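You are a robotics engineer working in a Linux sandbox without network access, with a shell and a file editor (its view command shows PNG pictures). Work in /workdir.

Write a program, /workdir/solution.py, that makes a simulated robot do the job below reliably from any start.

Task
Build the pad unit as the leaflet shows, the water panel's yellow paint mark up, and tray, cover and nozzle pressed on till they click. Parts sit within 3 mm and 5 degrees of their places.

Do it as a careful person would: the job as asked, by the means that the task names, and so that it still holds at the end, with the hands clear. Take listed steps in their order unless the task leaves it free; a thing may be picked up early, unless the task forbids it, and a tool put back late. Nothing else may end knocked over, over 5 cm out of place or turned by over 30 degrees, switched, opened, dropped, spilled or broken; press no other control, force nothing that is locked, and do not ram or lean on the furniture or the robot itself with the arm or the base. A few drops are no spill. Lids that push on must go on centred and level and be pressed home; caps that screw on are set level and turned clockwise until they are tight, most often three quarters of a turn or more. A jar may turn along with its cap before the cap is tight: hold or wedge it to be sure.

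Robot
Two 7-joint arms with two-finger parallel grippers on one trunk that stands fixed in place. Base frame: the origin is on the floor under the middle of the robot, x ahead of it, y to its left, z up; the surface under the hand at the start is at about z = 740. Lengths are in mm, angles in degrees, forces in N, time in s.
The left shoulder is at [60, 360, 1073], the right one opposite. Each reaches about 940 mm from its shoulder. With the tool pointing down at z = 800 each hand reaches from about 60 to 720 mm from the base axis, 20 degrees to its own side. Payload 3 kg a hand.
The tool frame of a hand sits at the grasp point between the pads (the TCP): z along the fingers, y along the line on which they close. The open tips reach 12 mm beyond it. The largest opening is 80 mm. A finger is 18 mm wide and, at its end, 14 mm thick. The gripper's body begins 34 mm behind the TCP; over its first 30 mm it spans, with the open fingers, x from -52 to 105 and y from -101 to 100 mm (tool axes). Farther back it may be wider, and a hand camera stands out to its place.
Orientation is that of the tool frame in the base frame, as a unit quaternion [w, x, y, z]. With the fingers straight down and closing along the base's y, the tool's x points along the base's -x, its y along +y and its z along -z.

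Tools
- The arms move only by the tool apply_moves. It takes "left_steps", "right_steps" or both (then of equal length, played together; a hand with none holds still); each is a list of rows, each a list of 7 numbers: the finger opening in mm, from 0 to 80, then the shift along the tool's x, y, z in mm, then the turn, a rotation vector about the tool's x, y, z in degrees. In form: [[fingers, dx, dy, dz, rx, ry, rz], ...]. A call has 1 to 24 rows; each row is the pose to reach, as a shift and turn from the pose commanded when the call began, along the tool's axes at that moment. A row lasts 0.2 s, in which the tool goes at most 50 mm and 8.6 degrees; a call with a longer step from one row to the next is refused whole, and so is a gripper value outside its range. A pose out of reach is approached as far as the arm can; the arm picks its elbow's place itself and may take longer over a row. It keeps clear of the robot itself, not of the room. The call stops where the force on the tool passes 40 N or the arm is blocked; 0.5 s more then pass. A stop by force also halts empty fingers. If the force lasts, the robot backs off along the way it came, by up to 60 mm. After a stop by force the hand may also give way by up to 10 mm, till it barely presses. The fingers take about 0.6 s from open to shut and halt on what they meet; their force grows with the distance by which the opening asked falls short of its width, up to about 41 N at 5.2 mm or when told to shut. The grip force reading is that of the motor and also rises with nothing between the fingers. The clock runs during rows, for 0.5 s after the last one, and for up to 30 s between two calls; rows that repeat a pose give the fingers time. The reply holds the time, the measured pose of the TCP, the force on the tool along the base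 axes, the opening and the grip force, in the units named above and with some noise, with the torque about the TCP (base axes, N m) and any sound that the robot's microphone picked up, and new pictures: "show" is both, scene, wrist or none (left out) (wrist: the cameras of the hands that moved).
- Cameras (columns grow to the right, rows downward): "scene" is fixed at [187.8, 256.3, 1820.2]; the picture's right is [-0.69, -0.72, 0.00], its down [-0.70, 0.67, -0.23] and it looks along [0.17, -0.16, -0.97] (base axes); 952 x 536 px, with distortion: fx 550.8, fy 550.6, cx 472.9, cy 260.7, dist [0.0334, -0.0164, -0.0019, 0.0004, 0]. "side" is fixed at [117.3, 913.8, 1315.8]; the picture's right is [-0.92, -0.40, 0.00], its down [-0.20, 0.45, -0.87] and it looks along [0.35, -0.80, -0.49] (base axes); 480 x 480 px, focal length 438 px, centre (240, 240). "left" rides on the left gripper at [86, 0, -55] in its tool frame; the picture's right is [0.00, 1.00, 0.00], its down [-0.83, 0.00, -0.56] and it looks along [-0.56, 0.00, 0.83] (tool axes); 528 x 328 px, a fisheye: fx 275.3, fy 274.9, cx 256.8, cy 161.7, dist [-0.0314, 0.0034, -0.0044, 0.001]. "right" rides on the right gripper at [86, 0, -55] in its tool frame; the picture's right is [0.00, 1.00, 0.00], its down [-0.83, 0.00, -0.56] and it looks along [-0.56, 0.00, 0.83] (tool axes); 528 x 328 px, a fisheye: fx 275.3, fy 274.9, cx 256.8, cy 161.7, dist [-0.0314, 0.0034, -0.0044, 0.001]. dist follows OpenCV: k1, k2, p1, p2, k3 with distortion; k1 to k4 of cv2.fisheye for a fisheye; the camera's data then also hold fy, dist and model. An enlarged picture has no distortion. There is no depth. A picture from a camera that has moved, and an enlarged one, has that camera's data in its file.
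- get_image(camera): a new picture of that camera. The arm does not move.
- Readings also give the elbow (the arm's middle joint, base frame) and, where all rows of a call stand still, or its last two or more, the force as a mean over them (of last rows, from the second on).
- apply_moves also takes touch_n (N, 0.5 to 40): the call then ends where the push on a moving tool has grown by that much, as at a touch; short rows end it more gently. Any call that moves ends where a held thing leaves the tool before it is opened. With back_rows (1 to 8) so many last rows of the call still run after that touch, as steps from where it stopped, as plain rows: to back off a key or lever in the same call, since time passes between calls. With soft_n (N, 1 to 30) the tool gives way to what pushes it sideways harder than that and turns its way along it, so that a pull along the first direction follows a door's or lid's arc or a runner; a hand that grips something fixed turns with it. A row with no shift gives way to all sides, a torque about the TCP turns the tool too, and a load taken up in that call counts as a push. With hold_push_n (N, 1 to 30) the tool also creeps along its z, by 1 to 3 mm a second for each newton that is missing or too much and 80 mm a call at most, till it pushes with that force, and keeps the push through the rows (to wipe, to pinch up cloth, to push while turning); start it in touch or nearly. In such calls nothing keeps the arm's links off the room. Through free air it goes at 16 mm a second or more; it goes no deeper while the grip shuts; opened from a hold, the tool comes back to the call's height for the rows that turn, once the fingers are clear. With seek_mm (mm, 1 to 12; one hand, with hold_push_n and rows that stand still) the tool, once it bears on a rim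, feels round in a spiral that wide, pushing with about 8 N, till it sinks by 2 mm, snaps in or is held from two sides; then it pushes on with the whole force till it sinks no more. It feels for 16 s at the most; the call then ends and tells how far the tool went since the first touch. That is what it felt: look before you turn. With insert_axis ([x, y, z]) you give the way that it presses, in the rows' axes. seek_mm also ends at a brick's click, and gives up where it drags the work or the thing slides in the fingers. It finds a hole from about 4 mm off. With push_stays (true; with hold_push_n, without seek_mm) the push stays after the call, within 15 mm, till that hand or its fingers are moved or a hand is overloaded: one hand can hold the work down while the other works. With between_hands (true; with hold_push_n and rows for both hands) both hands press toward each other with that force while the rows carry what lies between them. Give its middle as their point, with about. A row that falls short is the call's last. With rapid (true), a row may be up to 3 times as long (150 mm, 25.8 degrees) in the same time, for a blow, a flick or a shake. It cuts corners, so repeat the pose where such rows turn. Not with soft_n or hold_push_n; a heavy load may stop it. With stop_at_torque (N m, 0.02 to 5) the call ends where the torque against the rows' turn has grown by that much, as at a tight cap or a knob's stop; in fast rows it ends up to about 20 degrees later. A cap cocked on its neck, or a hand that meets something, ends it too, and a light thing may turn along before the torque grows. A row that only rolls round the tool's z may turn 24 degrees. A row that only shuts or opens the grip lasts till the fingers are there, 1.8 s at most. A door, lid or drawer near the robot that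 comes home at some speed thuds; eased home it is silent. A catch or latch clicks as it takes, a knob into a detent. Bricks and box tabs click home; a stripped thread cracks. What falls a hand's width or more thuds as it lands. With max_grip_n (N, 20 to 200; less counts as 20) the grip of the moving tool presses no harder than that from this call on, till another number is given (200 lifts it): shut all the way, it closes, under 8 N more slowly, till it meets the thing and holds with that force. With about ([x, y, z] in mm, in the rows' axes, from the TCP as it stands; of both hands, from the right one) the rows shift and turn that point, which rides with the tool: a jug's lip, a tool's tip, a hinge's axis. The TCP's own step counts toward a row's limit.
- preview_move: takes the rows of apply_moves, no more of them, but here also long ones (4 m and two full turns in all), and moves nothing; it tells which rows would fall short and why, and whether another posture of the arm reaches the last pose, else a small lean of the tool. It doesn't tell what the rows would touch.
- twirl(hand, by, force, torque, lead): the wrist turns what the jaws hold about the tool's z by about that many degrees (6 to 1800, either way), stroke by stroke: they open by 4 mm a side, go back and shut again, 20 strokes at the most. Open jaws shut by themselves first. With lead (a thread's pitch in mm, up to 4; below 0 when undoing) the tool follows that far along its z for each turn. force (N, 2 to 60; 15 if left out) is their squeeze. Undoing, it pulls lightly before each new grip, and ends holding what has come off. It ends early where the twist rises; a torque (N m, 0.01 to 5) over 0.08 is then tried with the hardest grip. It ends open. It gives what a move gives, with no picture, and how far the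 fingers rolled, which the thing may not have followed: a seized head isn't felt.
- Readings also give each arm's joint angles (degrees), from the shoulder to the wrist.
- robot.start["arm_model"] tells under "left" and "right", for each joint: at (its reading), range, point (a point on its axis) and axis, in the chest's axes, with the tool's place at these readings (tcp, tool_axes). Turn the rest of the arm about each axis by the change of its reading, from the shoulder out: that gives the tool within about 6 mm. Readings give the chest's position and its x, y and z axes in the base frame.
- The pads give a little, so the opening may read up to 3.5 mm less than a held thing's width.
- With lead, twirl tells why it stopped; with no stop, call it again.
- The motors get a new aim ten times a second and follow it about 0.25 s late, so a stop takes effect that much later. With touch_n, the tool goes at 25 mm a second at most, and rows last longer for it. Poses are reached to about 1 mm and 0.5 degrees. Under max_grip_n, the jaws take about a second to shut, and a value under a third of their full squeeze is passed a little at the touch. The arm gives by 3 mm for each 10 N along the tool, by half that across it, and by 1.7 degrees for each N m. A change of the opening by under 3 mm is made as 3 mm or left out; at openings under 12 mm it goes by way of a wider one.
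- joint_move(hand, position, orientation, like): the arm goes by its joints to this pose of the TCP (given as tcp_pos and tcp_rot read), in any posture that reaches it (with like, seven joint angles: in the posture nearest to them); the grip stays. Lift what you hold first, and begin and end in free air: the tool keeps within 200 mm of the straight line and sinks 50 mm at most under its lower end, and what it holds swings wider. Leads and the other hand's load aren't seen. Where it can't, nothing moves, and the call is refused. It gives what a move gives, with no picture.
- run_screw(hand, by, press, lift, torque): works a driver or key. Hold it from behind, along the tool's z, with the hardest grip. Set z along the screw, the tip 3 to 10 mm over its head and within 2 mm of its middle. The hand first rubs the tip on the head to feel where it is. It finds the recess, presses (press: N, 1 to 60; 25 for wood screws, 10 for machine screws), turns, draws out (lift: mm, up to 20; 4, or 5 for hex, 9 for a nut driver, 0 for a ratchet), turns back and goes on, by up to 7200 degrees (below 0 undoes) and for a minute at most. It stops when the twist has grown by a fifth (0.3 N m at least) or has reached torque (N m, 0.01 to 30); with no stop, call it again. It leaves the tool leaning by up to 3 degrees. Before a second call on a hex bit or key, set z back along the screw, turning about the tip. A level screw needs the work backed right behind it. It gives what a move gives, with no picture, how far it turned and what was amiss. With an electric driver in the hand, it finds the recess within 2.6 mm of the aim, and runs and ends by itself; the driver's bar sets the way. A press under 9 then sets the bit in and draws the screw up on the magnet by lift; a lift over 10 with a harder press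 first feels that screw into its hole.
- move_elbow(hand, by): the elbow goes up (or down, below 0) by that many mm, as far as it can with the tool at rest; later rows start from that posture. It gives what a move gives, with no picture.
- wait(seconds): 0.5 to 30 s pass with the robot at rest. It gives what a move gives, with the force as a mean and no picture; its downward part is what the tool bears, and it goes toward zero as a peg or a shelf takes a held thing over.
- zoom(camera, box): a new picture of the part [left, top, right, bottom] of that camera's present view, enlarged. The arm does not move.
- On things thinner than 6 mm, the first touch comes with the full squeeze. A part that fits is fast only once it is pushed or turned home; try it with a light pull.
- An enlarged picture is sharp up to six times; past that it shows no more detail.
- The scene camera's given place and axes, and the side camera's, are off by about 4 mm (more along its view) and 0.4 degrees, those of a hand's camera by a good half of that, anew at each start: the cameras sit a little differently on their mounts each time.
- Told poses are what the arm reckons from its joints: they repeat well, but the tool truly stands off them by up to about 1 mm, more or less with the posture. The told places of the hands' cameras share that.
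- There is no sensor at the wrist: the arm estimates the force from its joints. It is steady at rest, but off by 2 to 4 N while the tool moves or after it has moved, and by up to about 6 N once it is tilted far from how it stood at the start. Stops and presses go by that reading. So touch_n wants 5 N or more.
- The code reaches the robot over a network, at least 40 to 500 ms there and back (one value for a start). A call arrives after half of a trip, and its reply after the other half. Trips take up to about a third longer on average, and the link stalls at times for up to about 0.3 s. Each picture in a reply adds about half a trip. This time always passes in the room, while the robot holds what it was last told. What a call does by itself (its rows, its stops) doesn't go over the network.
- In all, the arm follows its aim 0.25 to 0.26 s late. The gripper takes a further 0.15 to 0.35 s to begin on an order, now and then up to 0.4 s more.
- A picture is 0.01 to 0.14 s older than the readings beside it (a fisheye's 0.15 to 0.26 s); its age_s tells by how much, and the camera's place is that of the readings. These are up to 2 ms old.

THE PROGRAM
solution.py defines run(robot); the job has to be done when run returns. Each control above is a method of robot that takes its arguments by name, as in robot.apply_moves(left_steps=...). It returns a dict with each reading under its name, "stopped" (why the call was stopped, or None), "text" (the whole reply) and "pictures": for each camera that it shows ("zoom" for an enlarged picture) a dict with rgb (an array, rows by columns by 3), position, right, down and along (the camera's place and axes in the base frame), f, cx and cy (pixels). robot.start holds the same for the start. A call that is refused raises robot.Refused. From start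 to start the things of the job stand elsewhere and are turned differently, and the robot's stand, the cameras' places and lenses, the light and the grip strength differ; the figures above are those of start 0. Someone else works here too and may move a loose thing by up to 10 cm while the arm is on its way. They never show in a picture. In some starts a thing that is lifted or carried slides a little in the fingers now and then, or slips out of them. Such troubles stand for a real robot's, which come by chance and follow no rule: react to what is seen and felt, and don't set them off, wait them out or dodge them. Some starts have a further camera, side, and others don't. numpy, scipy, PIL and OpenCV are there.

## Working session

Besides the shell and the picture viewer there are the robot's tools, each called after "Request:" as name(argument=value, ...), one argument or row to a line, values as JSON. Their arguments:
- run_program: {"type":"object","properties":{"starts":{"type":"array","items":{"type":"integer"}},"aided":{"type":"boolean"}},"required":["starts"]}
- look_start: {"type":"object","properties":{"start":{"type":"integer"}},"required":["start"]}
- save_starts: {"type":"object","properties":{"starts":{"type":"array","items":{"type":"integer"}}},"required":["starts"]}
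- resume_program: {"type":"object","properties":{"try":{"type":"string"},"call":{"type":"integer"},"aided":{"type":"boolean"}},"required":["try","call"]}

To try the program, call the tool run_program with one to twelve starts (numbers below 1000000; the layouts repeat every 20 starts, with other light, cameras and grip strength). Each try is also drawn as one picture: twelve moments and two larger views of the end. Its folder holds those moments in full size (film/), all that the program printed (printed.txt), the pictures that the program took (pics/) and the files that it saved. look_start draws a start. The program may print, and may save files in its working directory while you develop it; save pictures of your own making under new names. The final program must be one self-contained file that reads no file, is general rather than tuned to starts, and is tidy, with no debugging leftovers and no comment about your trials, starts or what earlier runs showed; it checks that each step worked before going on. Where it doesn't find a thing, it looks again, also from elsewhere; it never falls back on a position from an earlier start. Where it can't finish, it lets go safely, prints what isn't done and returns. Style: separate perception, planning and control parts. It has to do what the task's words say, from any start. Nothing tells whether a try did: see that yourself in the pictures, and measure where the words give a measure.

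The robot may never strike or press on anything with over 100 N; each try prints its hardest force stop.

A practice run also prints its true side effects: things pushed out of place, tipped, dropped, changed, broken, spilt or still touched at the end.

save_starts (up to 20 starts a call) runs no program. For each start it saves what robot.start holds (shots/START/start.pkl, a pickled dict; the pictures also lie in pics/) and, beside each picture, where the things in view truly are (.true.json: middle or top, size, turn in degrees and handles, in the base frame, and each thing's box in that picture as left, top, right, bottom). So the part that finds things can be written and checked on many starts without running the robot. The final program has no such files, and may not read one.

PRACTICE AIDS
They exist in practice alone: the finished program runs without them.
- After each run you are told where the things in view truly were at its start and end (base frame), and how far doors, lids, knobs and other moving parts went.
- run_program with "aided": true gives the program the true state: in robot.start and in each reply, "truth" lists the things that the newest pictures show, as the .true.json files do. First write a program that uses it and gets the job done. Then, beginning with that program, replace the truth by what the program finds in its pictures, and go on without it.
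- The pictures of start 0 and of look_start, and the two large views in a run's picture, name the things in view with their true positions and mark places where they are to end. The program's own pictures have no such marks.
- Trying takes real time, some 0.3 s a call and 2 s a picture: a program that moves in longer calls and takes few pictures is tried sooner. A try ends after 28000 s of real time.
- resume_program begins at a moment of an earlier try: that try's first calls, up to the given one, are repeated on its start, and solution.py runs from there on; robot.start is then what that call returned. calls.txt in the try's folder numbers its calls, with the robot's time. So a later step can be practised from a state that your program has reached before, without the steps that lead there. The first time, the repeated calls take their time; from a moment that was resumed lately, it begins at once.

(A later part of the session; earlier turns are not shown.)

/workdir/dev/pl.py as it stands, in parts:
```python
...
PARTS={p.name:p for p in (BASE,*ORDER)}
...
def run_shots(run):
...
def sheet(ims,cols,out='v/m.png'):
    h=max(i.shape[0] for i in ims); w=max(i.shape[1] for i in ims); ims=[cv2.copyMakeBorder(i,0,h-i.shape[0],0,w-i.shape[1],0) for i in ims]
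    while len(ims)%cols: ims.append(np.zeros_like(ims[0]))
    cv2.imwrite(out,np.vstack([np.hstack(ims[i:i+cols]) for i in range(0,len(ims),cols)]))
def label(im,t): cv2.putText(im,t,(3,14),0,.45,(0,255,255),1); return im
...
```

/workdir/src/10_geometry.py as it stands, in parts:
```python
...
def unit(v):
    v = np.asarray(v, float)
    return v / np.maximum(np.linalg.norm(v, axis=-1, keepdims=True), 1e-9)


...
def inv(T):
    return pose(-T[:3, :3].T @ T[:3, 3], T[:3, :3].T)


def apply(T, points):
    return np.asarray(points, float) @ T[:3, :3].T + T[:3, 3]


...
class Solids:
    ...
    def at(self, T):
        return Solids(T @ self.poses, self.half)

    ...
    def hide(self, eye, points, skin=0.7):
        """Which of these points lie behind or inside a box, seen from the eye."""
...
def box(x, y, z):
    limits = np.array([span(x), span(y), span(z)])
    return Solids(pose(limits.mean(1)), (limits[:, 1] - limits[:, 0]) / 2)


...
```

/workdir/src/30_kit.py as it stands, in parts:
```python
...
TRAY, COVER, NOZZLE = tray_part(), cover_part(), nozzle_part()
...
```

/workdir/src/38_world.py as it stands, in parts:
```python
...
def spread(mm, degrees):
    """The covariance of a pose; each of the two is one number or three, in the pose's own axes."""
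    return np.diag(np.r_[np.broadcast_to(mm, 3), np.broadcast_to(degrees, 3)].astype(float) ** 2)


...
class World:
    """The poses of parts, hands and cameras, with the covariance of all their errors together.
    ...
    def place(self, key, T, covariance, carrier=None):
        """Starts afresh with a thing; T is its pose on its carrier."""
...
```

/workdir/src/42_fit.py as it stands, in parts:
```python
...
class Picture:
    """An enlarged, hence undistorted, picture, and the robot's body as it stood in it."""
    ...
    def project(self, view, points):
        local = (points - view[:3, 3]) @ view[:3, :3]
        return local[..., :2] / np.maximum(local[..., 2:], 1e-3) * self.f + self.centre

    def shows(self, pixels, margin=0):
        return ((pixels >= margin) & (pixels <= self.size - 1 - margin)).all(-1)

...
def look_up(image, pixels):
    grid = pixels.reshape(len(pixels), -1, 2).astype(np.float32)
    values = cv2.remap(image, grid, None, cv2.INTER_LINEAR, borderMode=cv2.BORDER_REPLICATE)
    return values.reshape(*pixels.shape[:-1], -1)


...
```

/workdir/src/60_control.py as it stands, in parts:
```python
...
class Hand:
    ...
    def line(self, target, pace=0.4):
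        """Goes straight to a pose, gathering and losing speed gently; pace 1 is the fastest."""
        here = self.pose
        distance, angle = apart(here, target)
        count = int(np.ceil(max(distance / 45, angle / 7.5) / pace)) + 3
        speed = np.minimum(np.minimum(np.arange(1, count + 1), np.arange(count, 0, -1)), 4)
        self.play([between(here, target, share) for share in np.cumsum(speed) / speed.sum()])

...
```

```bash
cd /workdir && cat src/50_planning.py src/60_control.py
```

```text
# ==================================================================================================
# Planning
# ==================================================================================================

LEAST_GAP = 2.0
ROOMY = 30.0          # a gap that counts as plenty
TRAVEL_GAP = 22.0     # the gap kept on the way
BACK_OFF = 80.0       # how far from a grasp the hand stops to look
HOVER = 35.0          # how far above the unit a part is lined up
SHORTLIST = 40        # how many candidates are worked out in full


@dataclass
class Plan:
    hand: object
    grasp: Grasp
    cost: float
    pick: np.ndarray             # the posture before the grasp
    target: np.ndarray = None    # where the part is to go
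    place: np.ndarray = None     # the posture above that place


def cheapest(plans):
    return min((plan for plan in plans if np.isfinite(plan.cost)), key=lambda plan: plan.cost, default=None)


class Planner:
    """Finds grasps, viewpoints and routes that keep the arms clear of everything."""

    def __init__(self, world, hands):
        self.world, self.hands = world, hands

    def obstacles(self, hand, without=(), other_arm=True):
        solids = ROBOT_STAND
        if BASE in self.world:
            solids += self.world.solids((*without, hand.load)) + KEEP_OUT.at(self.world.board)
        else:
            solids += box((250, 1200), 1200, (0, BOARD_TOP + 258))
        return solids + self.other(hand).solids() if other_arm else solids

    def other(self, hand):
        return next(other for other in self.hands if other is not hand)

    @staticmethod
    def link_clearance(arm, q, obstacles):
        """The least gap of the links from the elbow on, at each posture."""
        balls = arm.balls(q)[:, 3:].reshape(-1, 3)
        return (obstacles.distances(balls).min(0).reshape(len(q), -1) - arm.RADII[3:]).min(1)

    def clearance(self, arm, q, moving, obstacles):
        return np.minimum(obstacles.clearance(moving, arm.forward(q)[0], ROOMY), self.link_clearance(arm, q, obstacles))

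    @staticmethod
    def postures(arm, tools):
        """The easiest posture for each tool pose, and its margin."""
        seeds = [arm.middle + [0, 0, 0, 0, roll, 0, 0] for roll in (-60, 60)]
        q, margin = arm.solve(np.repeat(tools, 2, 0), np.tile(seeds, (len(tools), 1)), 30, easy=True)
        best = 2 * np.arange(len(tools)) + (arm.strain(q) + 25 / margin.clip(0.1, 35)).reshape(-1, 2).argmin(1)
        return q[best], margin[best]

    def strokes(self, arm, starts, ends, openings, obstacles):
        """The cost of each straight move of the tool, and the posture to begin it in."""
        starts, ends = np.array(starts), np.array(ends)
        stations = np.array([starts + (ends - starts) * share for share in (0, 0.5, 0.8, 1)])
        room, cost, first = np.full(len(ends), ROOMY), np.full(len(ends), np.inf), np.zeros((len(ends), 7))
        for T, opening in itertools.product(stations[::-1], np.unique(openings)):
            same = (openings == opening) & (room > LEAST_GAP)
            room[same] = np.minimum(room[same], obstacles.clearance(closing_solids(opening), T[same], ROOMY))

        def weigh(which, start):
            q, margin, gap = start, np.inf, room[which]
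            for T in stations:
                q, reached = arm.solve(T[which], q, 5)
                margin, gap = np.minimum(margin, reached), np.minimum(gap, self.link_clearance(arm, q, obstacles))
            total = 20 / gap.clip(0.1) + 25 / margin.clip(0.1, 35) + arm.strain(q) / 2
            better = (gap > LEAST_GAP) & (margin > 5) & (total < cost[which])
            cost[which[better]], first[which[better]] = total[better], start[better]
            return (margin > -90) & ((gap < room[which] - 3) | (margin < 20))

        free = np.flatnonzero(room > LEAST_GAP)
        if len(free):
            q = self.postures(arm, starts[free])[0]
            cramped = weigh(free, q)
            for angle in (-30, -15, 15, 30) if cramped.any() else ():
                weigh(free[cramped], arm.solve(starts[free[cramped]], arm.swivelled(q[cramped], angle))[0])
        return cost, first

    def grasp_costs(self, hand, grasps, places, obstacles, lift=None):
        """The cost and the first posture for each grasp (rows) at each of the part's places (columns).

        The hand comes along its fingers to take the part, or from `lift` mm above to leave it."""
        stances = [grasp.stance(lift is None) for grasp in grasps]
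        ends = (np.array(places) @ np.array([tool for tool, _ in stances])[:, None]).reshape(-1, 4, 4)
        starts = ends @ shift(z=-BACK_OFF) if lift is None else shift(z=lift) @ ends
        openings = np.repeat([opening for _, opening in stances], len(places))
        cost, q = self.strokes(hand.arm, starts, ends, openings, obstacles)
        return cost.reshape(len(grasps), -1), q.reshape(len(grasps), -1, 7)

    def equal_turns(self, part):
        """The turns that make no difference to the part as it stands."""
        upright = angle_between(self.world[part][:3, 2], Z) < 10
        return [turn(Z, angle) for angle in (part.turns if upright else (0,))]

    def transfer(self, part, grasps, targets, lift):
        """The best way to take the part from where it lies to one of the targets."""
        plans, here, turns = [], self.world[part], self.equal_turns(part)
        for hand in self.hands:
            obstacles = self.obstacles(hand, [part], other_arm=False)
            pick, before = self.grasp_costs(hand, grasps, [here @ same for same in turns], obstacles)
            pick += [[grasp.cost] for grasp in grasps]
            best = np.transpose(np.unravel_index(pick.argsort(None)[:SHORTLIST], pick.shape))
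            best = [(i, j) for i, j in best if np.isfinite(pick[i, j])]
            if best:
                turned = [replace(grasps[i], tool=turns[j] @ grasps[i].tool) for i, j in best]
                place, above = self.grasp_costs(hand, turned, targets, obstacles, lift)
                for (i, j), grasp, costs, postures in zip(best, turned, place, above):
                    costs = pick[i, j] + costs + np.abs(postures - before[i, j]).max(1) / 150
                    k = costs.argmin()
                    plans.append(Plan(hand, grasp, costs[k], before[i, j], targets[k], postures[k]))
                    plans[-1].parts = (grasp.cost, pick[i, j] - grasp.cost, costs[k] - pick[i, j])  #D
        return cheapest(plans)

    def reach(self, part, grasps, hands, other_arm, sink=0.0):
        """The best way to put a hand to a part where it is, and then to go down with it by `sink` mm."""
        plans, place = [], self.world[part]
        for hand in hands:
            cost, q = self.grasp_costs(hand, grasps, [place], self.obstacles(hand, [part], other_arm))
            if sink:
                cost += self.grasp_costs(hand, grasps, [shift(z=-sink) @ place],
                                         self.obstacles(hand, [part], False), sink)[0]
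            plans += [Plan(hand, grasp, cost[i, 0] + grasp.cost, q[i, 0]) for i, grasp in enumerate(grasps)]
        return cheapest(plans)

    def free_places(self, part, targets, lift):
        """Places on the board with room about them, from which the part is easily mounted."""
        here = self.world[part]
        lying = pose((0, 0, here[2, 3] - BOARD_TOP), here[:3, :3])
        places = np.array([shift(*apply(self.world.board, (x, y, 0))) @ turn(Z, angle) @ lying
                           for x in range(-120, 121, 40) for y in range(-360, 361, 40) for angle in range(0, 360, 45)])
        rim = box((170, 400), 600, (0, 99)).mirrored(X) + box(400, (420, 600), (0, 99)).mirrored(Y)
        on_board = rim.at(self.world.board).clearance(part.solids, places, 20) > 10
        room = self.world.solids([part]).clearance(part.solids, places, 90) * on_board
        way = np.linalg.norm(places[:, :3, 3] - here[:3, 3], axis=1)
        places = [places[i] for i in np.argsort(way / 10 - room)[:2 * SHORTLIST] if room[i] > 15]
        if len(self.equal_turns(part)) > 8:
            return places
        cost = np.full(len(places), np.inf)
        for hand in self.hands if places else ():
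            obstacles = self.obstacles(hand, [part], other_arm=False)
            mounting = self.grasp_costs(hand, part.grasps, targets, obstacles, lift)[0].min(1, keepdims=True)
            mounting += [[grasp.cost] for grasp in part.grasps]
            cost = np.minimum(cost, (self.grasp_costs(hand, part.grasps, places, obstacles)[0] + mounting).min(0))
        return [place for place, own in zip(places, cost) if own < cost.min() + 2]

    def viewpoint(self, hand, points, distance, wish, without=()):
        """A posture from which the hand's camera sees these points, best from the wished direction."""
        target = (points.min(0) + points.max(0)) / 2
        ways = [direction(h, e) for h in range(0, 360, 15) for e in (5, 20, 35, 50, 65, 80)]
        awkward = np.repeat([min(angle_between(way, w) for w in wish) for way in ways], 4)
        tools = np.array([pose(target + way * distance * far) @ axes(-way, side * Z) @ turn(X, -8) @ inv(CAMERA_MOUNT)
                          for way in ways for side in (1, -1) for far in (1, 1.25)])
        awkward = awkward / 8 + np.tile([0, 1.5], len(tools) // 2)
        obstacles, moving = self.obstacles(hand), hand.tool_solids()
        free = np.flatnonzero((awkward < 9) & (obstacles.clearance(moving, tools, ROOMY) > TRAVEL_GAP + 5))
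        if not len(free):
            return None
        q, margin = self.postures(hand.arm, tools[free])
        good = (margin > 8) & (self.clearance(hand.arm, q, moving, obstacles) > TRAVEL_GAP + 5)
        screens = self.obstacles(hand, without)
        hidden = [screens.hide((T @ CAMERA_MOUNT)[:3, 3], points).mean() for T in tools[free]]
        cost = awkward[free] + 8 * np.array(hidden) + 25 / margin.clip(1, 35) + 2 * hand.arm.strain(q)
        return q[np.where(good, cost, np.inf).argmin()] if good.any() else None

    def route(self, hand, goal):
        """Postures from the present one to the goal, with free straight lines between them."""
        arm, obstacles, moving = hand.arm, self.obstacles(hand), hand.tool_solids()
        nodes = np.array([hand.joints, goal])
        ends = arm.forward(nodes)[0][:, :3, 3]
        at_ends = self.clearance(arm, nodes, moving, obstacles)

        def free(a, b):
            q = np.linspace(a, b, int(np.abs(a - b).max() / 2) + 3)
            away = np.linalg.norm(arm.forward(q)[0][:, None, :3, 3] - ends, axis=2)
            needed = np.minimum(TRAVEL_GAP, (at_ends - 1 - 0.2 * np.abs(at_ends) + 0.1 * away).min(1))
            return (self.clearance(arm, q, moving, obstacles) >= needed).all()

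        if free(*nodes):
            return nodes
        offsets = [shift(x, y * hand.side, z) for x in (0, -90, -180) for y in (0, 140) for z in (0, 60, 140, 240, 340)]
        seeds = np.linspace(*nodes, 5)
        detours = np.array([offset @ T for T in arm.forward(seeds)[0] for offset in offsets])
        q, margin = arm.solve(detours, np.repeat(seeds, len(offsets), 0), 20)
        nodes = np.r_[nodes, q[(margin > 5) & (self.clearance(arm, q, moving, obstacles) > TRAVEL_GAP)]]
        tips = arm.forward(nodes)[0][:, :3, 3]
        length = np.linalg.norm(tips[:, None] - tips, axis=2) + 2 * np.abs(nodes[:, None] - nodes).max(2) + 40
        queue, done = [(0.0, 0.0, [0])], set()
        for _ in range(2000):
            while queue and queue[0][2][-1] in done:
                heapq.heappop(queue)
            if not queue:
                break
            _, cost, path = heapq.heappop(queue)
            last = path[-1]
            if len(path) > 1 and not free(nodes[path[-2]], nodes[last]):
                continue
            if last == 1:
                return nodes[path]
            done.add(last)
            for n in set(range(len(nodes))) - done:
                so_far = cost + length[last, n]
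                heapq.heappush(queue, (so_far + 1.5 * length[n, 1] * (n != 1), so_far, path + [n]))
        log('route', at_ends, len(nodes), len(done), np.round(nodes[:2]))  #D
        raise Trouble(f"no free way for the {hand.name} hand")


# ==================================================================================================
# Control
# ==================================================================================================

MAX_ROWS = 24
JOINT_LEG = 50.0
SIDES = {"left": 1, "right": -1}
ARM_ERROR = spread(0.55, 0.06)


class Link:
    """Makes the calls to the robot, keeps its latest readings and tells the world of them."""

    def __init__(self, robot, world):
        self.robot, self.world = robot, world
        self.readings, self.postures = {}, {}
        self.at_rest = True
        self._take_in(robot.start)

    def call(self, name, **arguments):
        try:
            reply = getattr(self.robot, name)(**arguments)
        except self.robot.Refused as refusal:
            raise Refusal(f"{name} was refused: {refusal}") from refusal
        self.at_rest = name in ("wait", "zoom")
        self._take_in(reply)
        dev_call(self, name, arguments, reply)  #D
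        return reply

    def _take_in(self, reply):
        self.readings.update(reply)
        for side in SIDES:
            w, x, y, z = self.readings[f"{side}_tcp_rot"]
            told = pose(self.readings[f"{side}_tcp_pos"], Rotation.from_quat([x, y, z, w]).as_matrix())
            self.world.local[f"{side} as told"] = told
            posture = np.array(self.readings[f"{side}_joint angles"])
            if side in self.postures:
                self.world.fade(f"{side} tool", np.exp(-np.abs(posture - self.postures[side]).max() / 70), ARM_ERROR)
            else:
                self.world.place(f"{side} tool", pose(), ARM_ERROR, f"{side} as told")
            self.postures[side] = posture


class Hand:
    """Moves one arm and its gripper, and keeps track of what it holds."""

    def __init__(self, link, world, name):
        self.link, self.world, self.name = link, world, name
        self.side, self.tool = SIDES[name], f"{name} tool"
        self.arm = Arm(link.readings, name)
        self.opening = min(self.width, 80.0)
        self.load = None
        self.clicked = False

    def _reading(self, name):
        return np.array(self.link.readings[f"{self.name}_{name}"], float)

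    @property
    def pose(self):
        return self.world[self.tool]

    @property
    def held(self):
        """The load's pose in the tool's axes."""
        return self.world.local[self.load]

    @property
    def joints(self):
        return self._reading("joint angles")

    @property
    def width(self):
        return float(self._reading("width"))

    @property
    def force(self):
        return self._reading("wrist_force")

    def tool_solids(self):
        """The gripper and its load, in the tool's axes."""
        solids = gripper_solids(self.width)
        return solids + self.load.solids.at(self.held) if self.load else solids

    def solids(self):
        """The gripper and the arm, where they are now."""
        balls = [pose(middle) for middle in self.arm.balls(self.joints[None])[0]]
        return gripper_solids(self.width).at(self.pose) + Solids(balls, np.outer(self.arm.RADII, [0.9] * 3))

    def _rows(self, steps, **options):
        """One call with these steps from the commanded pose. Tells whether a touch ended it."""
        rows = [[float(self.opening), *map(float, twist(step))] for step in steps]
        return self._note(self.link.call("apply_moves", **{f"{self.name}_steps": rows}, **options))

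    def _note(self, reply):
        """Takes in the reply to a move. Tells whether a touch ended it."""
        self.clicked |= any(line.startswith("heard") and ("snap" in line or "click" in line)
                            for line in reply["text"].splitlines())
        if self.load:
            self.world.poses[self.load] = self.pose @ self.held
        stopped = reply["stopped"]
        if stopped and "as much as was asked" not in stopped:
            raise Trouble(f"the {self.name} hand was stopped: {stopped}")
        return bool(stopped)

    def play(self, poses, **options):
        """Goes through these poses, one to a row. Tells whether a touch ended the move."""
        for first in range(0, len(poses), MAX_ROWS):
            here, chunk = inv(self.pose), poses[first:first + MAX_ROWS]
            if self._rows([here @ T for T in chunk], **options):
                return True
            distance, angle = apart(self.pose, chunk[-1])
            if not options and (distance > 15 or angle > 6):
                raise Trouble(f"the {self.name} hand fell {distance:.0f} mm and {angle:.0f} degrees short")
        return False

    def follow(self, route):
        """Goes by the joints from posture to posture, in legs short enough to stay on the way."""
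        t0 = DEV['t']  #D
        for a, b in zip(route, route[1:]):
            for q in np.linspace(a, b, int(np.abs(a - b).max() / JOINT_LEG) + 2)[1:]:
                tool = self.arm.forward(q[None])[0][0]
                x, y, z, w = Rotation.from_matrix(tool[:3, :3]).as_quat().tolist()
                self._note(self.link.call("joint_move", hand=self.name, position=tool[:3, 3].tolist(),
                                          orientation=[w, x, y, z], like=q.tolist()))
                if np.abs(np.diff(self.arm.balls(np.array([q, self.joints])), axis=0)).max() > 30:
                    raise Trouble(f"the {self.name} arm did not get where it was sent")
        log('follow', self.name, len(route), '%.1fs' % (DEV['t'] - t0), np.abs(route[0] - route[-1]).max().round(), 'want', np.round(route[-1]).astype(int), 'off', np.abs(self.joints - route[-1]).max().round(1))  #D

    def line(self, target, pace=0.4):
        """Goes straight to a pose, gathering and losing speed gently; pace 1 is the fastest."""
        here = self.pose
        distance, angle = apart(here, target)
        count = int(np.ceil(max(distance / 45, angle / 7.5) / pace)) + 3
        speed = np.minimum(np.minimum(np.arange(1, count + 1), np.arange(count, 0, -1)), 4)
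        self.play([between(here, target, share) for share in np.cumsum(speed) / speed.sum()])

    def settle(self, target):
        """Goes to a pose nearby and takes out what the arm falls short by."""
        for _ in range(3):
            distance, angle = apart(self.pose, target)
            if distance < 0.45 and angle < 0.2:
                return
            self.line(target, 0.3)

    def feel(self, target, force, step=4.0):
        """Goes straight towards the target until it is pushed back. Tells whether it was."""
        here = self.pose
        count = max(int(np.ceil(apart(here, target)[0] / step)), 2)
        return self.play([between(here, target, n / count) for n in range(1, count + 1)], touch_n=force)

    def set_fingers(self, opening):
        if opening == 0 or abs(opening - self.width) > 1.5:
            self.opening = opening
            self._rows([pose()] * 3)

    def grip(self, part, width, least=80):
        openings = [*np.arange(self.width - 4, max(width + 2, 12), -4.0), 0, 0, 0]
        self.opening = 0
        self._note(self.link.call("apply_moves", **{f"{self.name}_steps": [[float(w), *[0] * 6] for w in openings]}))
        log('grip', self.name, part.name, self.width, self._reading('grasp_force'), self.force)  #D
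        if not min(width - 4, least) < self.width < width + 3:
            raise Trouble(f"the fingers closed to {self.width:.0f} mm on the {part.name}")
        self.load = part
        self.world.carry(part, self.tool)

    def release(self, opening):
        if self.load and self.world.carrier[self.load] == self.tool:
            self.world.carry(self.load, None)
        self.load = None
        self.set_fingers(opening)
```

```bash
cd /workdir && cat src/70_job.py dev/stub_eyes.py dev/devtail.py dev/pl.py dev/p1.py dev/p2.py dev/m1.py
```

```text
# ==================================================================================================
# The job
# ==================================================================================================

HAND_OVER = 112.0     # how far above its seat the panel changes hands


class Job:
    def __init__(self, robot):
        self.world = World()
        self.link = Link(robot, self.world)
        self.hands = [Hand(self.link, self.world, name) for name in ("left", "right")]
        self.planner = Planner(self.world, self.hands)
        self.eyes = Eyes(self.link, self.world, self.hands)

    def travel(self, hand, tool, near=None):
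        """Takes the hand through free air to a tool pose, in a posture near the given one."""
        if near is None:
            q, margin = self.planner.postures(hand.arm, tool[None])
        else:
            q, margin = hand.arm.solve(tool[None], near)
        if margin[0] < 0:
            raise Trouble(f"the {hand.name} hand cannot reach there")
        if apart(hand.pose, tool)[0] > 3 or np.abs(hand.joints - q[0]).max() > 30:
            hand.follow(self.planner.route(hand, q[0]))

    def park(self, hand):
        self.travel(hand, shift(400, 540 * hand.side, 1200) @ DOWN)
        hand.set_fingers(80)

    def watch(self, hand, part, points, distance, wish):
        q = self.planner.viewpoint(hand, points, distance, wish, [part])
        log('view', hand.name, q)  #D
        if q is not None:
            try:
                route = self.planner.route(hand, q)
            except Trouble:
                log('no route to view')
                return False
            hand.follow(route)
        return q is not None

    def pick(self, part, plan):
        hand, grasp = plan.hand, plan.grasp
        self.park(self.planner.other(hand))
        hand.set_fingers(80)
        self.travel(hand, self.world[part] @ grasp.stance(True)[0] @ shift(z=-BACK_OFF), plan.pick)
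        before = self.world[part]
        self.eyes.locate(part, hand)
        if apart(before, self.world[part])[0] > 8:
            log('moved!', part.name)  #D
            return False
        self.close_on(hand, part, grasp)
        hand.line(hand.pose @ shift(z=-BACK_OFF), 0.3)
        return True

    def close_on(self, hand, part, grasp):
        tool, opening = grasp.stance(True)
        tool = self.world[part] @ tool
        hand.set_fingers(opening)
        hand.line(tool @ shift(z=-35))
        hand.settle(tool @ shift(z=-35))
        if hand.feel(tool, 8):
            raise Trouble(f"the fingers met something on the way to the {part.name}")
        hand.settle(tool)
        self.eyes.locate(part, hand)
        self.world[part] = shift(*hand.pose[:3, 1] * grasp.aside) @ self.world[part]
        hand.grip(part, grasp.width, 80 if any(np.allclose(g.tool[:3, 3], grasp.tool[:3, 3]) for g in part.grasps) else 1)

    def take(self, part):
        for _ in range(5):
            self.eyes.survey()
            stop = HAND_OVER if part.second_grasps else 0
            seats = [shift(z=stop) @ self.world.seat(part) @ turn(Z, angle) for angle in part.turns]
            plan = self.planner.transfer(part, part.grasps, seats, part.depth - stop + HOVER)
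            log('plan', part.name, plan and (plan.hand.name, '%.1f' % plan.cost, np.array(plan.parts), np.round(twist(plan.grasp.tool)), plan.grasp.opening, np.round(plan.pick), np.round(plan.place)))  #D
            if (not plan or plan.cost > 11) and self.move_aside(part, seats, part.depth - stop + HOVER, plan):
                continue
            if self.pick(part, plan):
                return plan
        raise Trouble(f"the {part.name} could not be taken")

    def move_aside(self, part, seats, lift, direct):
        places = self.planner.free_places(part, seats, lift)
        plan = places and part.spare_grasps and self.planner.transfer(part, part.spare_grasps, places, 60)
        log('aside', part.name, plan and (plan.hand.name, round(plan.cost, 1), np.round(twist(plan.grasp.tool)), np.round(twist(plan.target))))  #D
        if direct and (not plan or plan.cost > direct.cost - 1):
            return False
        if not plan:
            raise Trouble(f"there is no room to grasp the {part.name}")
        if self.pick(part, plan):
            hand = plan.hand
            self.travel(hand, shift(z=60) @ plan.target @ inv(hand.held), plan.place)
            hand.line(shift(z=12) @ plan.target @ inv(hand.held))
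            hand.feel(shift(z=-20) @ hand.pose, 6, 2)
            self.let_go(hand, plan.grasp.opening)
        return True

    def let_go(self, hand, opening):
        hand.release(opening)
        hand.line(hand.pose @ shift(z=-BACK_OFF), 0.3)

    def mount(self, part):
        plan = self.take(part)
        hand, grasp = plan.hand, plan.grasp
        helper = self.planner.other(hand)
        self.eyes.inspect(part, [hand])
        stop = HAND_OVER if part.second_grasps else 0
        seat = shift(z=-stop) @ plan.target
        self.travel(hand, shift(z=part.depth + HOVER) @ seat @ inv(hand.held), plan.place)
        distance, wish = VIEWS[part]
        points = apply(self.world[part], part.solids.poses[:, :3, 3])
        self.watch(helper, part, np.r_[points, [seat[:3, 3]]], distance, [direction(180 - 35 * helper.side, wish)])
        self.eyes.inspect(part, [hand, helper])
        hand.line(shift(z=part.depth + 7) @ seat @ inv(hand.held))
        hand.settle(shift(z=part.depth + 7) @ seat @ inv(hand.held))
        self.eyes.inspect(part, [hand, helper])
        if part.second_grasps:
            if hand.feel(plan.target @ inv(hand.held), 7):
                raise Trouble("the panel sticks")
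            self.eyes.inspect(part, [hand, helper])
            second = self.planner.reach(part, part.second_grasps, [helper], True, HAND_OVER)
            log('second', second and (round(second.cost, 1), np.round(twist(second.grasp.tool)), np.round(second.pick)))  #D
            self.travel(helper, self.world[part] @ second.grasp.tool @ shift(z=-BACK_OFF), second.pick)
            self.close_on(helper, part, second.grasp)
            self.let_go(hand, grasp.opening)
            hand, helper, grasp = helper, hand, second.grasp
        hand.clicked = False
        touched = hand.feel(shift(z=-8) @ seat @ inv(hand.held), 8)
        log('down', touched, np.round(twist(inv(seat) @ self.world[part]), 1), hand.clicked)  #D
        if part.clicks:
            hand.feel(shift(z=-25) @ hand.pose, 33, 1.1)
            log('press', np.round(twist(inv(seat) @ self.world[part]), 1), hand.clicked, hand.force)  #D
        self.eyes.inspect(part, [hand, helper])
        self.let_go(hand, grasp.opening)
        self.world[part] = seat
        self.world.mounted.append(part)
        self.eyes.inspect(part, [hand, helper])
        self.park(helper)
        self.park(hand)

    def run(self):
        for hand in self.hands:
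            self.eyes.calibrate(hand)
            hand.line(shift(z=max(0, 1150 - hand.pose[2, 3])) @ hand.pose)
            self.park(hand)
        for part in ORDER:
            self.mount(part)
        for hand in self.hands:
            self.park(hand)
        self.eyes.survey()


VIEWS = {STRAINER: (260, 50), FRAME: (400, 30), PANEL: (400, 20), TRAY: (300, 35), COVER: (280, 35), NOZZLE: (180, 30)}


def run(robot):
    Job(robot).run()
NAMES={'drain strainer':STRAINER,'short pad frame':FRAME,'small water panel':PANEL,'black water tray':TRAY,'splash cover':COVER,'feed nozzle':NOZZLE,'drain base':BASE}
def truth_pose(part,t):
    x,y,z=t['centre']; R=turn(Z,t['yaw']+90)
    if part is BASE: return shift(x,y,752)@R
    if part is STRAINER: return shift(x,y,752)
    if part is PANEL: return shift(x,y,752)@part.resting
    off={FRAME:-132,NOZZLE:7}.get(part,0)
    return shift(x,y,752)@R@shift(off)@part.resting
class Eyes:
    def __init__(s,link,world,hands): s.link,s.world,s.hands=link,world,hands; s.update(link.readings)
    def update(s,r,only=None):
        for t in r.get('truth',[]):
            p=NAMES.get(t['name'])
            if p and p not in s.world.mounted and not any(h.load is p for h in s.hands) and t['foot_top_z'][0]<755:
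                T=truth_pose(p,t)
                if p in s.world and apart(T,s.world[p])[0]>3: log('MOVED',p.name,np.round(s.world[p][:3,3]),t)
                s.world.place(p,T,spread(1,1))
    def zoom(s,cam,C,pts,tag):
        P=apply(inv(C),pts)
        if cam=='scene':
            c=s.link.robot.start['pictures']['scene']; u=P[:,:2]/P[:,2:]*c['f']+[c['cx'],c['cy']]; W,H=952,536
        else:
            r=np.linalg.norm(P[:,:2],axis=1,keepdims=True); u=P[:,:2]/r*np.arctan2(r,P[:,2:])*275+[260,163]; W,H=528,328
        lo=(u.min(0)-14).clip(0,[W-30,H-30]); hi=(u.max(0)+14).clip(lo+30,[W,H])
        r=s.link.call('zoom',camera=cam,box=[float(v) for v in (*lo,*hi)])
        DEV['shots'].append(dict(tag=tag,cam=cam,box=(lo,hi),pic=r['pictures']['zoom'],truth=r.get('truth'),poses={p.name:s.world[p] for p in s.world.parts},mounted=[p.name for p in s.world.mounted],hands={h.name:(h.pose,h.joints,h.width,h.load and h.load.name) for h in s.hands},n=DEV['n']))
        return r
    def corners(s,part):
        S=part.solids.at(s.world[part]); c=np.array(list(itertools.product((-1,1),repeat=3)))
        return np.vstack([apply(T,c*h) for T,h in zip(S.poses,S.half)])
    def calibrate(s,hand):
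        s.zoom(hand.name,hand.pose@CAMERA_MOUNT,apply(hand.pose,[[x,y,z] for x in(-9,9) for y in(-54,54) for z in(-8,12)]),'fingers')
    def survey(s):
        c=s.link.robot.start['pictures']['scene']; C=pose(c['position'],np.column_stack([c['right'],c['down'],c['along']]))
        if BASE not in s.world or not s.world.mounted: s.update(s.link.call('get_image',camera='scene'))
        s.update(s.zoom('scene',C,apply(s.world.board,[[x,y,z] for x in(-170,170) for y in(-420,420) for z in(0,200)]),'survey'))
    def locate(s,part,hand):
        s.update(s.zoom(hand.name,hand.pose@CAMERA_MOUNT,s.corners(part),'locate '+part.name))
    def inspect(s,part,hands):
        for h in hands:
            pts=s.corners(part); seat=s.world.seat(part)
            if apart(seat,s.world[part])[0]<400 and np.linalg.norm((seat-s.world[part])[:2,3])<30: pts=np.r_[pts,pts-[0,0,s.world[part][2,3]-seat[2,3]]*np.array(min(1,60/max(1,s.world[part][2,3]-seat[2,3])))]
            r=s.zoom(h.name,h.pose@CAMERA_MOUNT,pts,'inspect '+part.name)
        for t in r.get('truth',[]):
            if NAMES.get(t['name']) is part:
                c={BASE:52,STRAINER:12,FRAME:133,PANEL:0,TRAY:-25,COVER:-13.5,NOZZLE:7}[part]
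                log('   true-believed',part.name,np.round(np.array(t['centre'])-apply(s.world[part],[0,0,c]),1),t['yaw'],t['tilt'],t['foot_top_z'])

import pickle, time, traceback
np.set_printoptions(suppress=True, linewidth=200, precision=2)
DEV={'calls':[],'shots':[],'n':0,'t':0,'notes':[]}
LOG=open('log.txt','w')
def log(*a): print('%3d %5.0f'%(DEV['n'],DEV['t']),*a,flush=True,file=LOG)
def dev_call(link,name,args,reply):
    DEV['n']+=1; DEV['t']=link.readings.get('time',0)
    if name in('apply_moves','joint_move','move_elbow'):
        DEV['calls'].append((name,args,{k:v for k,v in reply.items() if k not in('pictures','text')}))
        extra=[l for l in reply['text'].split('\n') if not l.startswith(('time','left_','right_','chest','left joints','right joints')) and 'as much as was asked' not in l]
        if extra: log('TEXT',[l[:300] for l in extra])
_run=run
def run(robot):
    t=time.process_time()
    try: _run(robot)
    except Exception as e: traceback.print_exc(file=LOG); print('EXC',repr(e))
    log('cpu',time.process_time()-t)
    DEV['start']={k:v for k,v in robot.start.items()}
    pickle.dump(DEV,open('dev.pkl','wb'))
# perception lab
import sys,glob,pickle,json,os,time
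os.chdir('/workdir')
DEV={}
def log(*a): print(*a)
for f in sorted(glob.glob('src/*.py')):
    if os.path.basename(f)<'45': exec(compile(open(f).read(),f,'exec'))
np.set_printoptions(suppress=True,precision=2,linewidth=200)
PARTS={p.name:p for p in (BASE,*ORDER)}
NAMES={'drain strainer':STRAINER,'short pad frame':FRAME,'small water panel':PANEL,'black water tray':TRAY,'splash cover':COVER,'feed nozzle':NOZZLE,'drain base':BASE}
def truth_pose(part,t):
    x,y,z=t['centre']; R=turn(Z,t['yaw']+90)
    if part is BASE: return shift(x,y,752)@R
    if part is STRAINER: return shift(x,y,752)
    if part is PANEL: return shift(x,y,752)@part.resting
    off={FRAME:-132,NOZZLE:7}.get(part,0)
    return shift(x,y,752)@R@shift(off)@part.resting
def start_truth(n):
    T={}
    for f in glob.glob(f'/workdir/shots/{n%20}/pics/*.true.json'):
        for t in json.load(open(f))['things']:
            if t['name'] in NAMES: T[NAMES[t['name']]]=truth_pose(NAMES[t['name']],t)
    return T
def cam_pose(c): return pose(c['position'],np.column_stack([c['right'],c['down'],c['along']]))
def grown(S,by): return Solids(S.poses,S.half+by)
def old_shots():
    "close-ups of start 7 with nothing moved"
    out=[]
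    for f in sorted(glob.glob('runs/00[345]_start7/pics/*_zoom.png')):
        c=json.load(open(f[:-4]+'.json')); c['rgb']=cv2.imread(f)[...,::-1].copy(); C=cam_pose(c)
        scr=grown(gripper_solids(80),2).at(C@inv(CAMERA_MOUNT)) if C[2,3]<1300 else box(1,1,1)
        out.append(dict(name=f[5:8]+'/'+os.path.basename(f)[:3],pic=c,screens=scr,poses=start_truth(7),held=None,tag='',cam='hand' if C[2,3]<1300 else 'scene'))
    return out
def run_shots(run):
    D=pickle.load(open(f'runs/{run}/dev.pkl','rb')); arms={h:Arm(D['start'],h) for h in('left','right')}; out=[]
    for i,s in enumerate(D['shots']):
        scr=box(1,1,1); held=None
        for h,(T,q,w,load) in s['hands'].items():
            scr=scr+grown(gripper_solids(w),2).at(T)
            if h!=s['cam']: scr=scr+Solids([pose(m) for m in arms[h].balls(q[None])[0]],np.outer(Arm.RADII,[.9]*3))
            if load: held=PARTS[load]
        out.append(dict(s,name=f'{run}/{i}',screens=scr,poses={PARTS[k]:T for k,T in s['poses'].items()},held=held))
    return out
def overlay(pic,trial,parts,k=1.,gamma=.7,marks=True):
    im=(255*(pic.rgb[...,::-1]/255.)**gamma).astype(np.uint8); im=cv2.resize(im,None,fx=k,fy=k,interpolation=cv2.INTER_CUBIC)
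    for part in parts:
        r=read_edges(trial,pic,part,trial.covariance*0)
        if r is None: continue
        o=r.odds(np.zeros(len(r.width)),r.width).sum(1); view=trial[pic.camera]
        pcs=visible_pieces(trial,part,view[:3,3],pic.screens)[0]; px=pic.project(view,pcs)
        for d,oo in zip(r.debug,o):
            j=np.argmin(np.linalg.norm(px[:,0]-d[2:4],axis=1)+np.linalg.norm(px[:,-1]-d[4:6],axis=1))
            col=((0,255,0) if d[1] else (255,255,0)) if oo>1 else (0,0,255)
            for p in px[j][1::3] if not marks else px[j][[2,5,6,9]]: cv2.circle(im,tuple(np.round(((p+.5)*k-.5)*16).astype(int).tolist()),10,col,-1,cv2.LINE_AA,4)
    return im
def sheet(ims,cols,out='v/m.png'):
    h=max(i.shape[0] for i in ims); w=max(i.shape[1] for i in ims); ims=[cv2.copyMakeBorder(i,0,h-i.shape[0],0,w-i.shape[1],0) for i in ims]
    while len(ims)%cols: ims.append(np.zeros_like(ims[0]))
    cv2.imwrite(out,np.vstack([np.hstack(ims[i:i+cols]) for i in range(0,len(ims),cols)]))
def label(im,t): cv2.putText(im,t,(3,14),0,.45,(0,255,255),1); return im
def single(s,parts,cam=(1.5,.25),part_sd=(.4,.3)):
    W=World()
    for p,T in s['poses'].items(): W.place(p,T,spread(*part_sd) if p is not s['held'] else spread(1.5,1))
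    W.place('cam',cam_pose(s['pic']),spread(*cam) if s['cam']!='scene' else spread(4,.4)); pic=Picture(s['pic'],'cam',s['screens'])
    trial,sup=fit(W,[pic],[p for p in parts if p in W])
    return W,pic,trial,sup
exec(open('/workdir/dev/pl.py').read())
names=sys.argv[1].split(','); ims=[]
S=old_shots() if len(sys.argv)<5 else run_shots(sys.argv[4])
for s in S:
    if s['name'] in names or s['name'].split('/')[1] in names and len(sys.argv)>4:
        t=time.time(); W,pic,trial,sup=single(s,list(PARTS.values()))
        print(s['name'],'%.1fs'%(time.time()-t),twist(inv(W['cam'])@trial['cam']),{p.name:round(float(v),2) for p,v in sup.items() if v})
        ims.append(label(overlay(pic,trial,list(PARTS.values()),float(sys.argv[3])),s['name']))
sheet(ims,int(sys.argv[2]))
exec(open('/workdir/dev/pl.py').read())
# bundle: sequential filter over the modelling run; saves the fitted camera of each shot
S=[s for s in run_shots('019_start7') if s['cam']!='scene']; mode=sys.argv[1]
W=World()
for p,T in S[0]['poses'].items(): W.place(p,T,W.__class__ and (spread(.05,.02) if p in(BASE,) else spread(.4,.3)))
for p in (STRAINER,TRAY,COVER): W.place(p,W[p],spread((.4,.4,.05),(.03,.03,.3)))
W.place(FRAME,W[FRAME],spread((.05,.4,.4),(.2,.03,.03)))
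parts=[p for p in PARTS.values() if p is not PANEL]
for h in('left','right'):
    W.local[h+'told']=pose(); W.place(h+'tool',pose(),spread(.6,.06),h+'told'); W.place(h,CAMERA_MOUNT,spread(2,.25),h+'tool')
groups=[list(g) for k,g in itertools.groupby(S,lambda s:(s['cam'],tuple(np.round(s['hands'][s['cam']][1]))))]
out={}
for rnd in range(2):
  offs=[]
  for g in groups:
    h=g[0]['cam']; s=g[0]
    W.local[h+'told']=s['hands'][h][0] if mode=='tool' else cam_pose(s['pic'])@inv(CAMERA_MOUNT)
    W.fade(h+'tool',0,spread(.6,.06))
    pics=[Picture(s['pic'],h,s['screens']) for s in g]
    W,sup=fit(W,pics,parts)
    offs.append(twist(W.local[h+'tool']))
    for s in g: out[s['name']]=W[h]
    if rnd: print(g[0]['name'],h,len(g),'off',offs[-1],'cam-tool',apply(inv(s['hands'][h][0]),s['pic']['position'])-[86,0,-55],{p.name:round(float(v),2) for p,v in sup.items() if v})
print('rms',np.sqrt((np.array(offs)**2).mean(0)))
for h in('left','right'): print(h,twist(inv(CAMERA_MOUNT)@W.local[h]))
for p in parts: print(p.name,twist(inv(S[0]['poses'][p])@W[p]))
pickle.dump((out,{p.name:W[p] for p in W.parts}),open('/tmp/bundle_%s.pkl'%mode,'wb'))
def run_model(robot):
    job=Job(robot); W=job.world; P=job.planner; E=job.eyes
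    for hand in job.hands:
        hand.line(shift(z=max(0, 1150 - hand.pose[2, 3])) @ hand.pose); job.park(hand)
    E.survey()
    spots={BASE:[(0,-125,60),(0,0,20),(0,125,60)],TRAY:[(0,-95,-20),(0,0,-20),(0,95,-20)],FRAME:[(0,-115,20),(0,0,10),(0,115,20),(0,-125,260),(0,125,260)],COVER:[(0,0,-10),(0,-105,-20)],STRAINER:[(0,0,12)],NOZZLE:[(0,0,7)],PANEL:[(0,0,0)]}
    size={BASE:75,TRAY:62,FRAME:55,COVER:40,STRAINER:32,NOZZLE:34,PANEL:180}
    L,R=job.hands
    todo=[(L,FRAME,[(180,80),(180,40),(90,35),(135,50),(45,50),(-90,55),(0,60)],330),(L,TRAY,[(180,80),(180,30),(110,45),(60,60)],260),(L,BASE,[(180,75),(100,55),(0,65),(50,50)],290),
          (R,TRAY,[(-100,65),(-140,35),(0,70)],260),(R,BASE,[(-150,45),(-40,55)],290),(R,STRAINER,[(180,30),(160,75)],170),(R,NOZZLE,[(160,45),(90,80),(20,55)],190),(L,PANEL,[(110,25),(160,35)],420)]
    last=None
    for hand,part,dirs,dist in todo:
        if last is not None and last is not hand: job.park(last)
        last=hand
        for h,e in dirs:
            try:
                if not job.watch(hand,part,apply(W[part],spots[part]),dist,[direction(h,e)]): continue
            except Trouble as t: log('T',t); continue
            r=job.link.call('wait',seconds=.5)
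            C=hand.pose@CAMERA_MOUNT; c=np.array(list(itertools.product((-1,1),repeat=3)))
            E.zoom(hand.name,C,E.corners(part),'whole '+part.name)
            for p in {part,COVER if part is FRAME else part}:
                if len(spots[p])>1:
                    for s in spots[p]:
                        r=E.zoom(hand.name,C,apply(W[p],s)+np.r_[C[:3,:2].T,-C[:3,:2].T]*size[p]*.75,'spot '+p.name)
    log(list(r))
_run=run_model
```

View /workdir/start0/pics/000_scene.png

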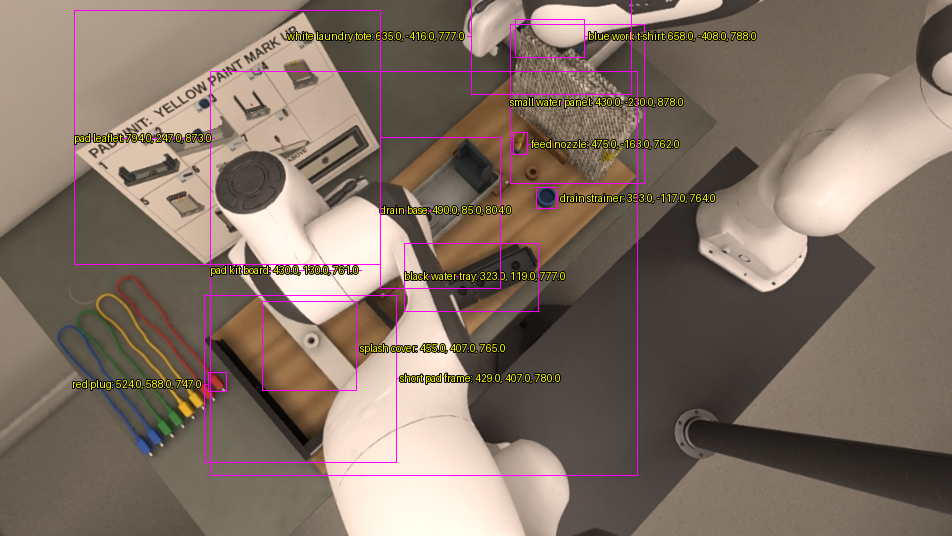

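```bash
cd /workdir && export OMP_NUM_THREADS=1 && cat > dev/tomo.py <<'EOF'
exec(open('/workdir/dev/pl.py').read())
import matplotlib; matplotlib.use('Agg'); import matplotlib.pyplot as plt
S=[s for s in run_shots('019_start7') if s['cam']!='scene']
cams,P=pickle.load(open('/tmp/bundle_cam.pkl','rb'))
W=World()
for k,T in P.items(): W.place(PARTS[k],T,spread(0,0))
PICS=[]
for s in S:
    p=Picture(s['pic'],'c',s['screens']); g=cv2.GaussianBlur(p.logs,(0,0),1.0).mean(2)
    gy,gx=np.gradient(g); PICS.append((s,p,cams[s['name']],np.dstack([gx,gy]).astype(np.float32))); p.logs=None
def tomo(part,fn,U,V,ts,minscale=1.6,selfocc=True):
    "fn(u,v,t)->point in part frame; lines run along t"
    uu,vv=np.meshgrid(U,V); acc=np.zeros(uu.shape); n=np.zeros(uu.shape); T=W[part]
    others=sum((o.outline.body.at(W[o]) for o in W.parts if o is not part),box(1,1,1))
    body=part.outline.body.at(T); seen={}
    for s,p,C,G in PICS:
        a=np.zeros(uu.shape); m=np.zeros(uu.shape)
        for t in ts:
            c=apply(T,np.array(fn(np.mean(U),np.mean(V),t),float))
            loc=apply(inv(C),c); sc=p.f/loc[2]
            if loc[2]<0 or sc<minscale or not p.shows(p.project(C,c),-30): continue
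            A=apply(T,np.stack(np.broadcast_arrays(*fn(uu,vv,t)),-1)); B=apply(T,np.stack(np.broadcast_arrays(*fn(uu,vv,t+.1)),-1))
            pa,pb=p.project(C,A),p.project(C,B); nr=unit(pb-pa)[...,::-1]*[-1,1]
            ok=p.shows(pa,2)
            sub=A[::4,::4].reshape(-1,3); hid=(others+s['screens']).hide(C[:3,3],sub)
            if selfocc: hid|=body.hide(C[:3,3],sub+unit(C[:3,3]-sub)*4)
            hid=np.kron(hid.reshape(A[::4,::4].shape[:2]),np.ones((4,4),bool))[:uu.shape[0],:uu.shape[1]]
            ok&=~hid
            g=np.abs((look_up(G,pa)*nr).sum(-1))*min(sc,4)/2
            a+=ok*g/(g+.04); m+=ok
        if m.max()>0:
            key=tuple(np.round(C[:3,3]/5)); x=seen.setdefault(key,[0,0]); x[0]=x[0]+a; x[1]=x[1]+m
    for a,m in seen.values():
        w=np.minimum(m/3,1); acc+=w*a/np.maximum(m,1); n+=w
    return acc/(n+1)
def show(items,cols,size=(7,5)):
    rows=-(-len(items)//cols); f,ax=plt.subplots(rows,cols,figsize=(size[0]*cols,size[1]*rows),squeeze=False)
    for a,(title,part,fn,u,v,ts,*kw) in zip(ax.flat,items):
        U=np.arange(*u,.25); V=np.arange(*v,.25); im=tomo(part,fn,U,V,ts,**(kw[0] if kw else {}))
        a.imshow(im,origin='lower',extent=(U[0]-.125,U[-1]+.125,V[0]-.125,V[-1]+.125),cmap='inferno',vmin=np.percentile(im,30)); a.set_title(title)
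        a.minorticks_on(); a.grid(alpha=.2)
        pk=(im==ndimage.maximum_filter(im,9))&(im>np.percentile(im,97)); 
        print(title,[(float(U[j]),float(V[i]),round(float(im[i,j]),2)) for i,j in sorted(zip(*np.nonzero(pk)),key=lambda ij:-im[ij])[:12]])
    plt.tight_layout(); plt.savefig('v/m.png',dpi=80)
EOF
cat > /tmp/a.py <<'EOF'
exec(open('/workdir/dev/tomo.py').read())
ay=lambda u,v,t:(u,t,v); ax_=lambda u,v,t:(t,u,v); az=lambda u,v,t:(u,v,t)
show([('tray xz',TRAY,ay,(-42,42),(-56,6),np.r_[-105:-10:8,12:106:8]),
('tray yz -',TRAY,ax_,(-140,-100),(-56,6),np.r_[-13:14:3]),
('tray yz +',TRAY,ax_,(100,140),(-56,6),np.r_[-13:14:3]),
('cover xz',COVER,ay,(-30,30),(-32,-10),np.r_[-115:-20:8,22:116:8])],2,(9,6.5))
EOF
ls /tmp/bundle*; time python /tmp/a.py
```

```text
/tmp/bundle_cam.pkl
/tmp/bundle_tool.pklTraceback (most recent call last):
  File "/tmp/a.py", line 1, in <module>
    exec(open('/workdir/dev/tomo.py').read())
    ~~~~^^^^^^^^^^^^^^^^^^^^^^^^^^^^^^^^^^^^^
  File "<string>", line 2, in <module>
ModuleNotFoundError: No module named 'matplotlib'

real	0m0.701s
user	0m0.513s
sys	0m0.064s
```

```bash
cd /workdir && export OMP_NUM_THREADS=1 && python - <<'EOF'
s=open('dev/tomo.py').read()
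s=s.replace("import matplotlib; matplotlib.use('Agg'); import matplotlib.pyplot as plt\n","")
s=s[:s.index('def show')]+'''def show(items,cols,k=8):
    ims=[]
    for (title,part,fn,u,v,ts,*kw) in items:
        U=np.arange(*u,.25); V=np.arange(*v,.25); im=tomo(part,fn,U,V,ts,**(kw[0] if kw else {}))
        lo=np.percentile(im,30); g=cv2.applyColorMap((255*((im-lo)/(im.max()-lo+1e-9)).clip(0,1)).astype(np.uint8)[::-1],cv2.COLORMAP_INFERNO)
        g=cv2.resize(g,None,fx=k/4,fy=k/4,interpolation=cv2.INTER_LINEAR); g=cv2.copyMakeBorder(g,18,18,34,4,0)
        for x in range(int(np.ceil(U[0]/5)*5),int(U[-1])+1,5):
            px=int(34+(x-U[0]+.125)*k); cv2.line(g,(px,g.shape[0]-22),(px,g.shape[0]-16),(255,255,255)); 
            if x%10==0: cv2.putText(g,str(x),(px-12,g.shape[0]-4),0,.38,(255,255,255))
        for y in range(int(np.ceil(V[0]/5)*5),int(V[-1])+1,5):
            py=int(18+(V[-1]-y+.125)*k); cv2.line(g,(30,py),(38,py),(255,255,255)); cv2.putText(g,str(y),(1,py+4),0,.38,(255,255,255))
        ims.append(label(g,title))
        pk=(im==ndimage.maximum_filter(im,9))&(im>np.percentile(im,96)); 
        print(title,[(float(U[j]),float(V[i]),round(float(im[i,j]),2)) for i,j in sorted(zip(*np.nonzero(pk)),key=lambda ij:-im[ij])[:14]])
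    sheet(ims,cols)
ay=lambda u,v,t:(u,t,v); ax_=lambda u,v,t:(t,u,v); az=lambda u,v,t:(u,v,t)
def rz(x=0,y=0): return lambda u,v,t:(x+u*np.cos(t/10),y+u*np.sin(t/10),v)
ROUND=np.arange(0,62.8,2.6)
'''
open('dev/tomo.py','w').write(s)
EOF
time python /tmp/a.py
```

```text
Traceback (most recent call last):
  File "/tmp/a.py", line 3, in <module>
    show([('tray xz',TRAY,ay,(-42,42),(-56,6),np.r_[-105:-10:8,12:106:8]),
    ~~~~^^^^^^^^^^^^^^^^^^^^^^^^^^^^^^^^^^^^^^^^^^^^^^^^^^^^^^^^^^^^^^^^^^
  File "<string>", line 40, in show
TypeError: unsupported operand type(s) for /: 'tuple' and 'int'

real	0m15.967s
user	0m10.731s
sys	0m3.042s
```

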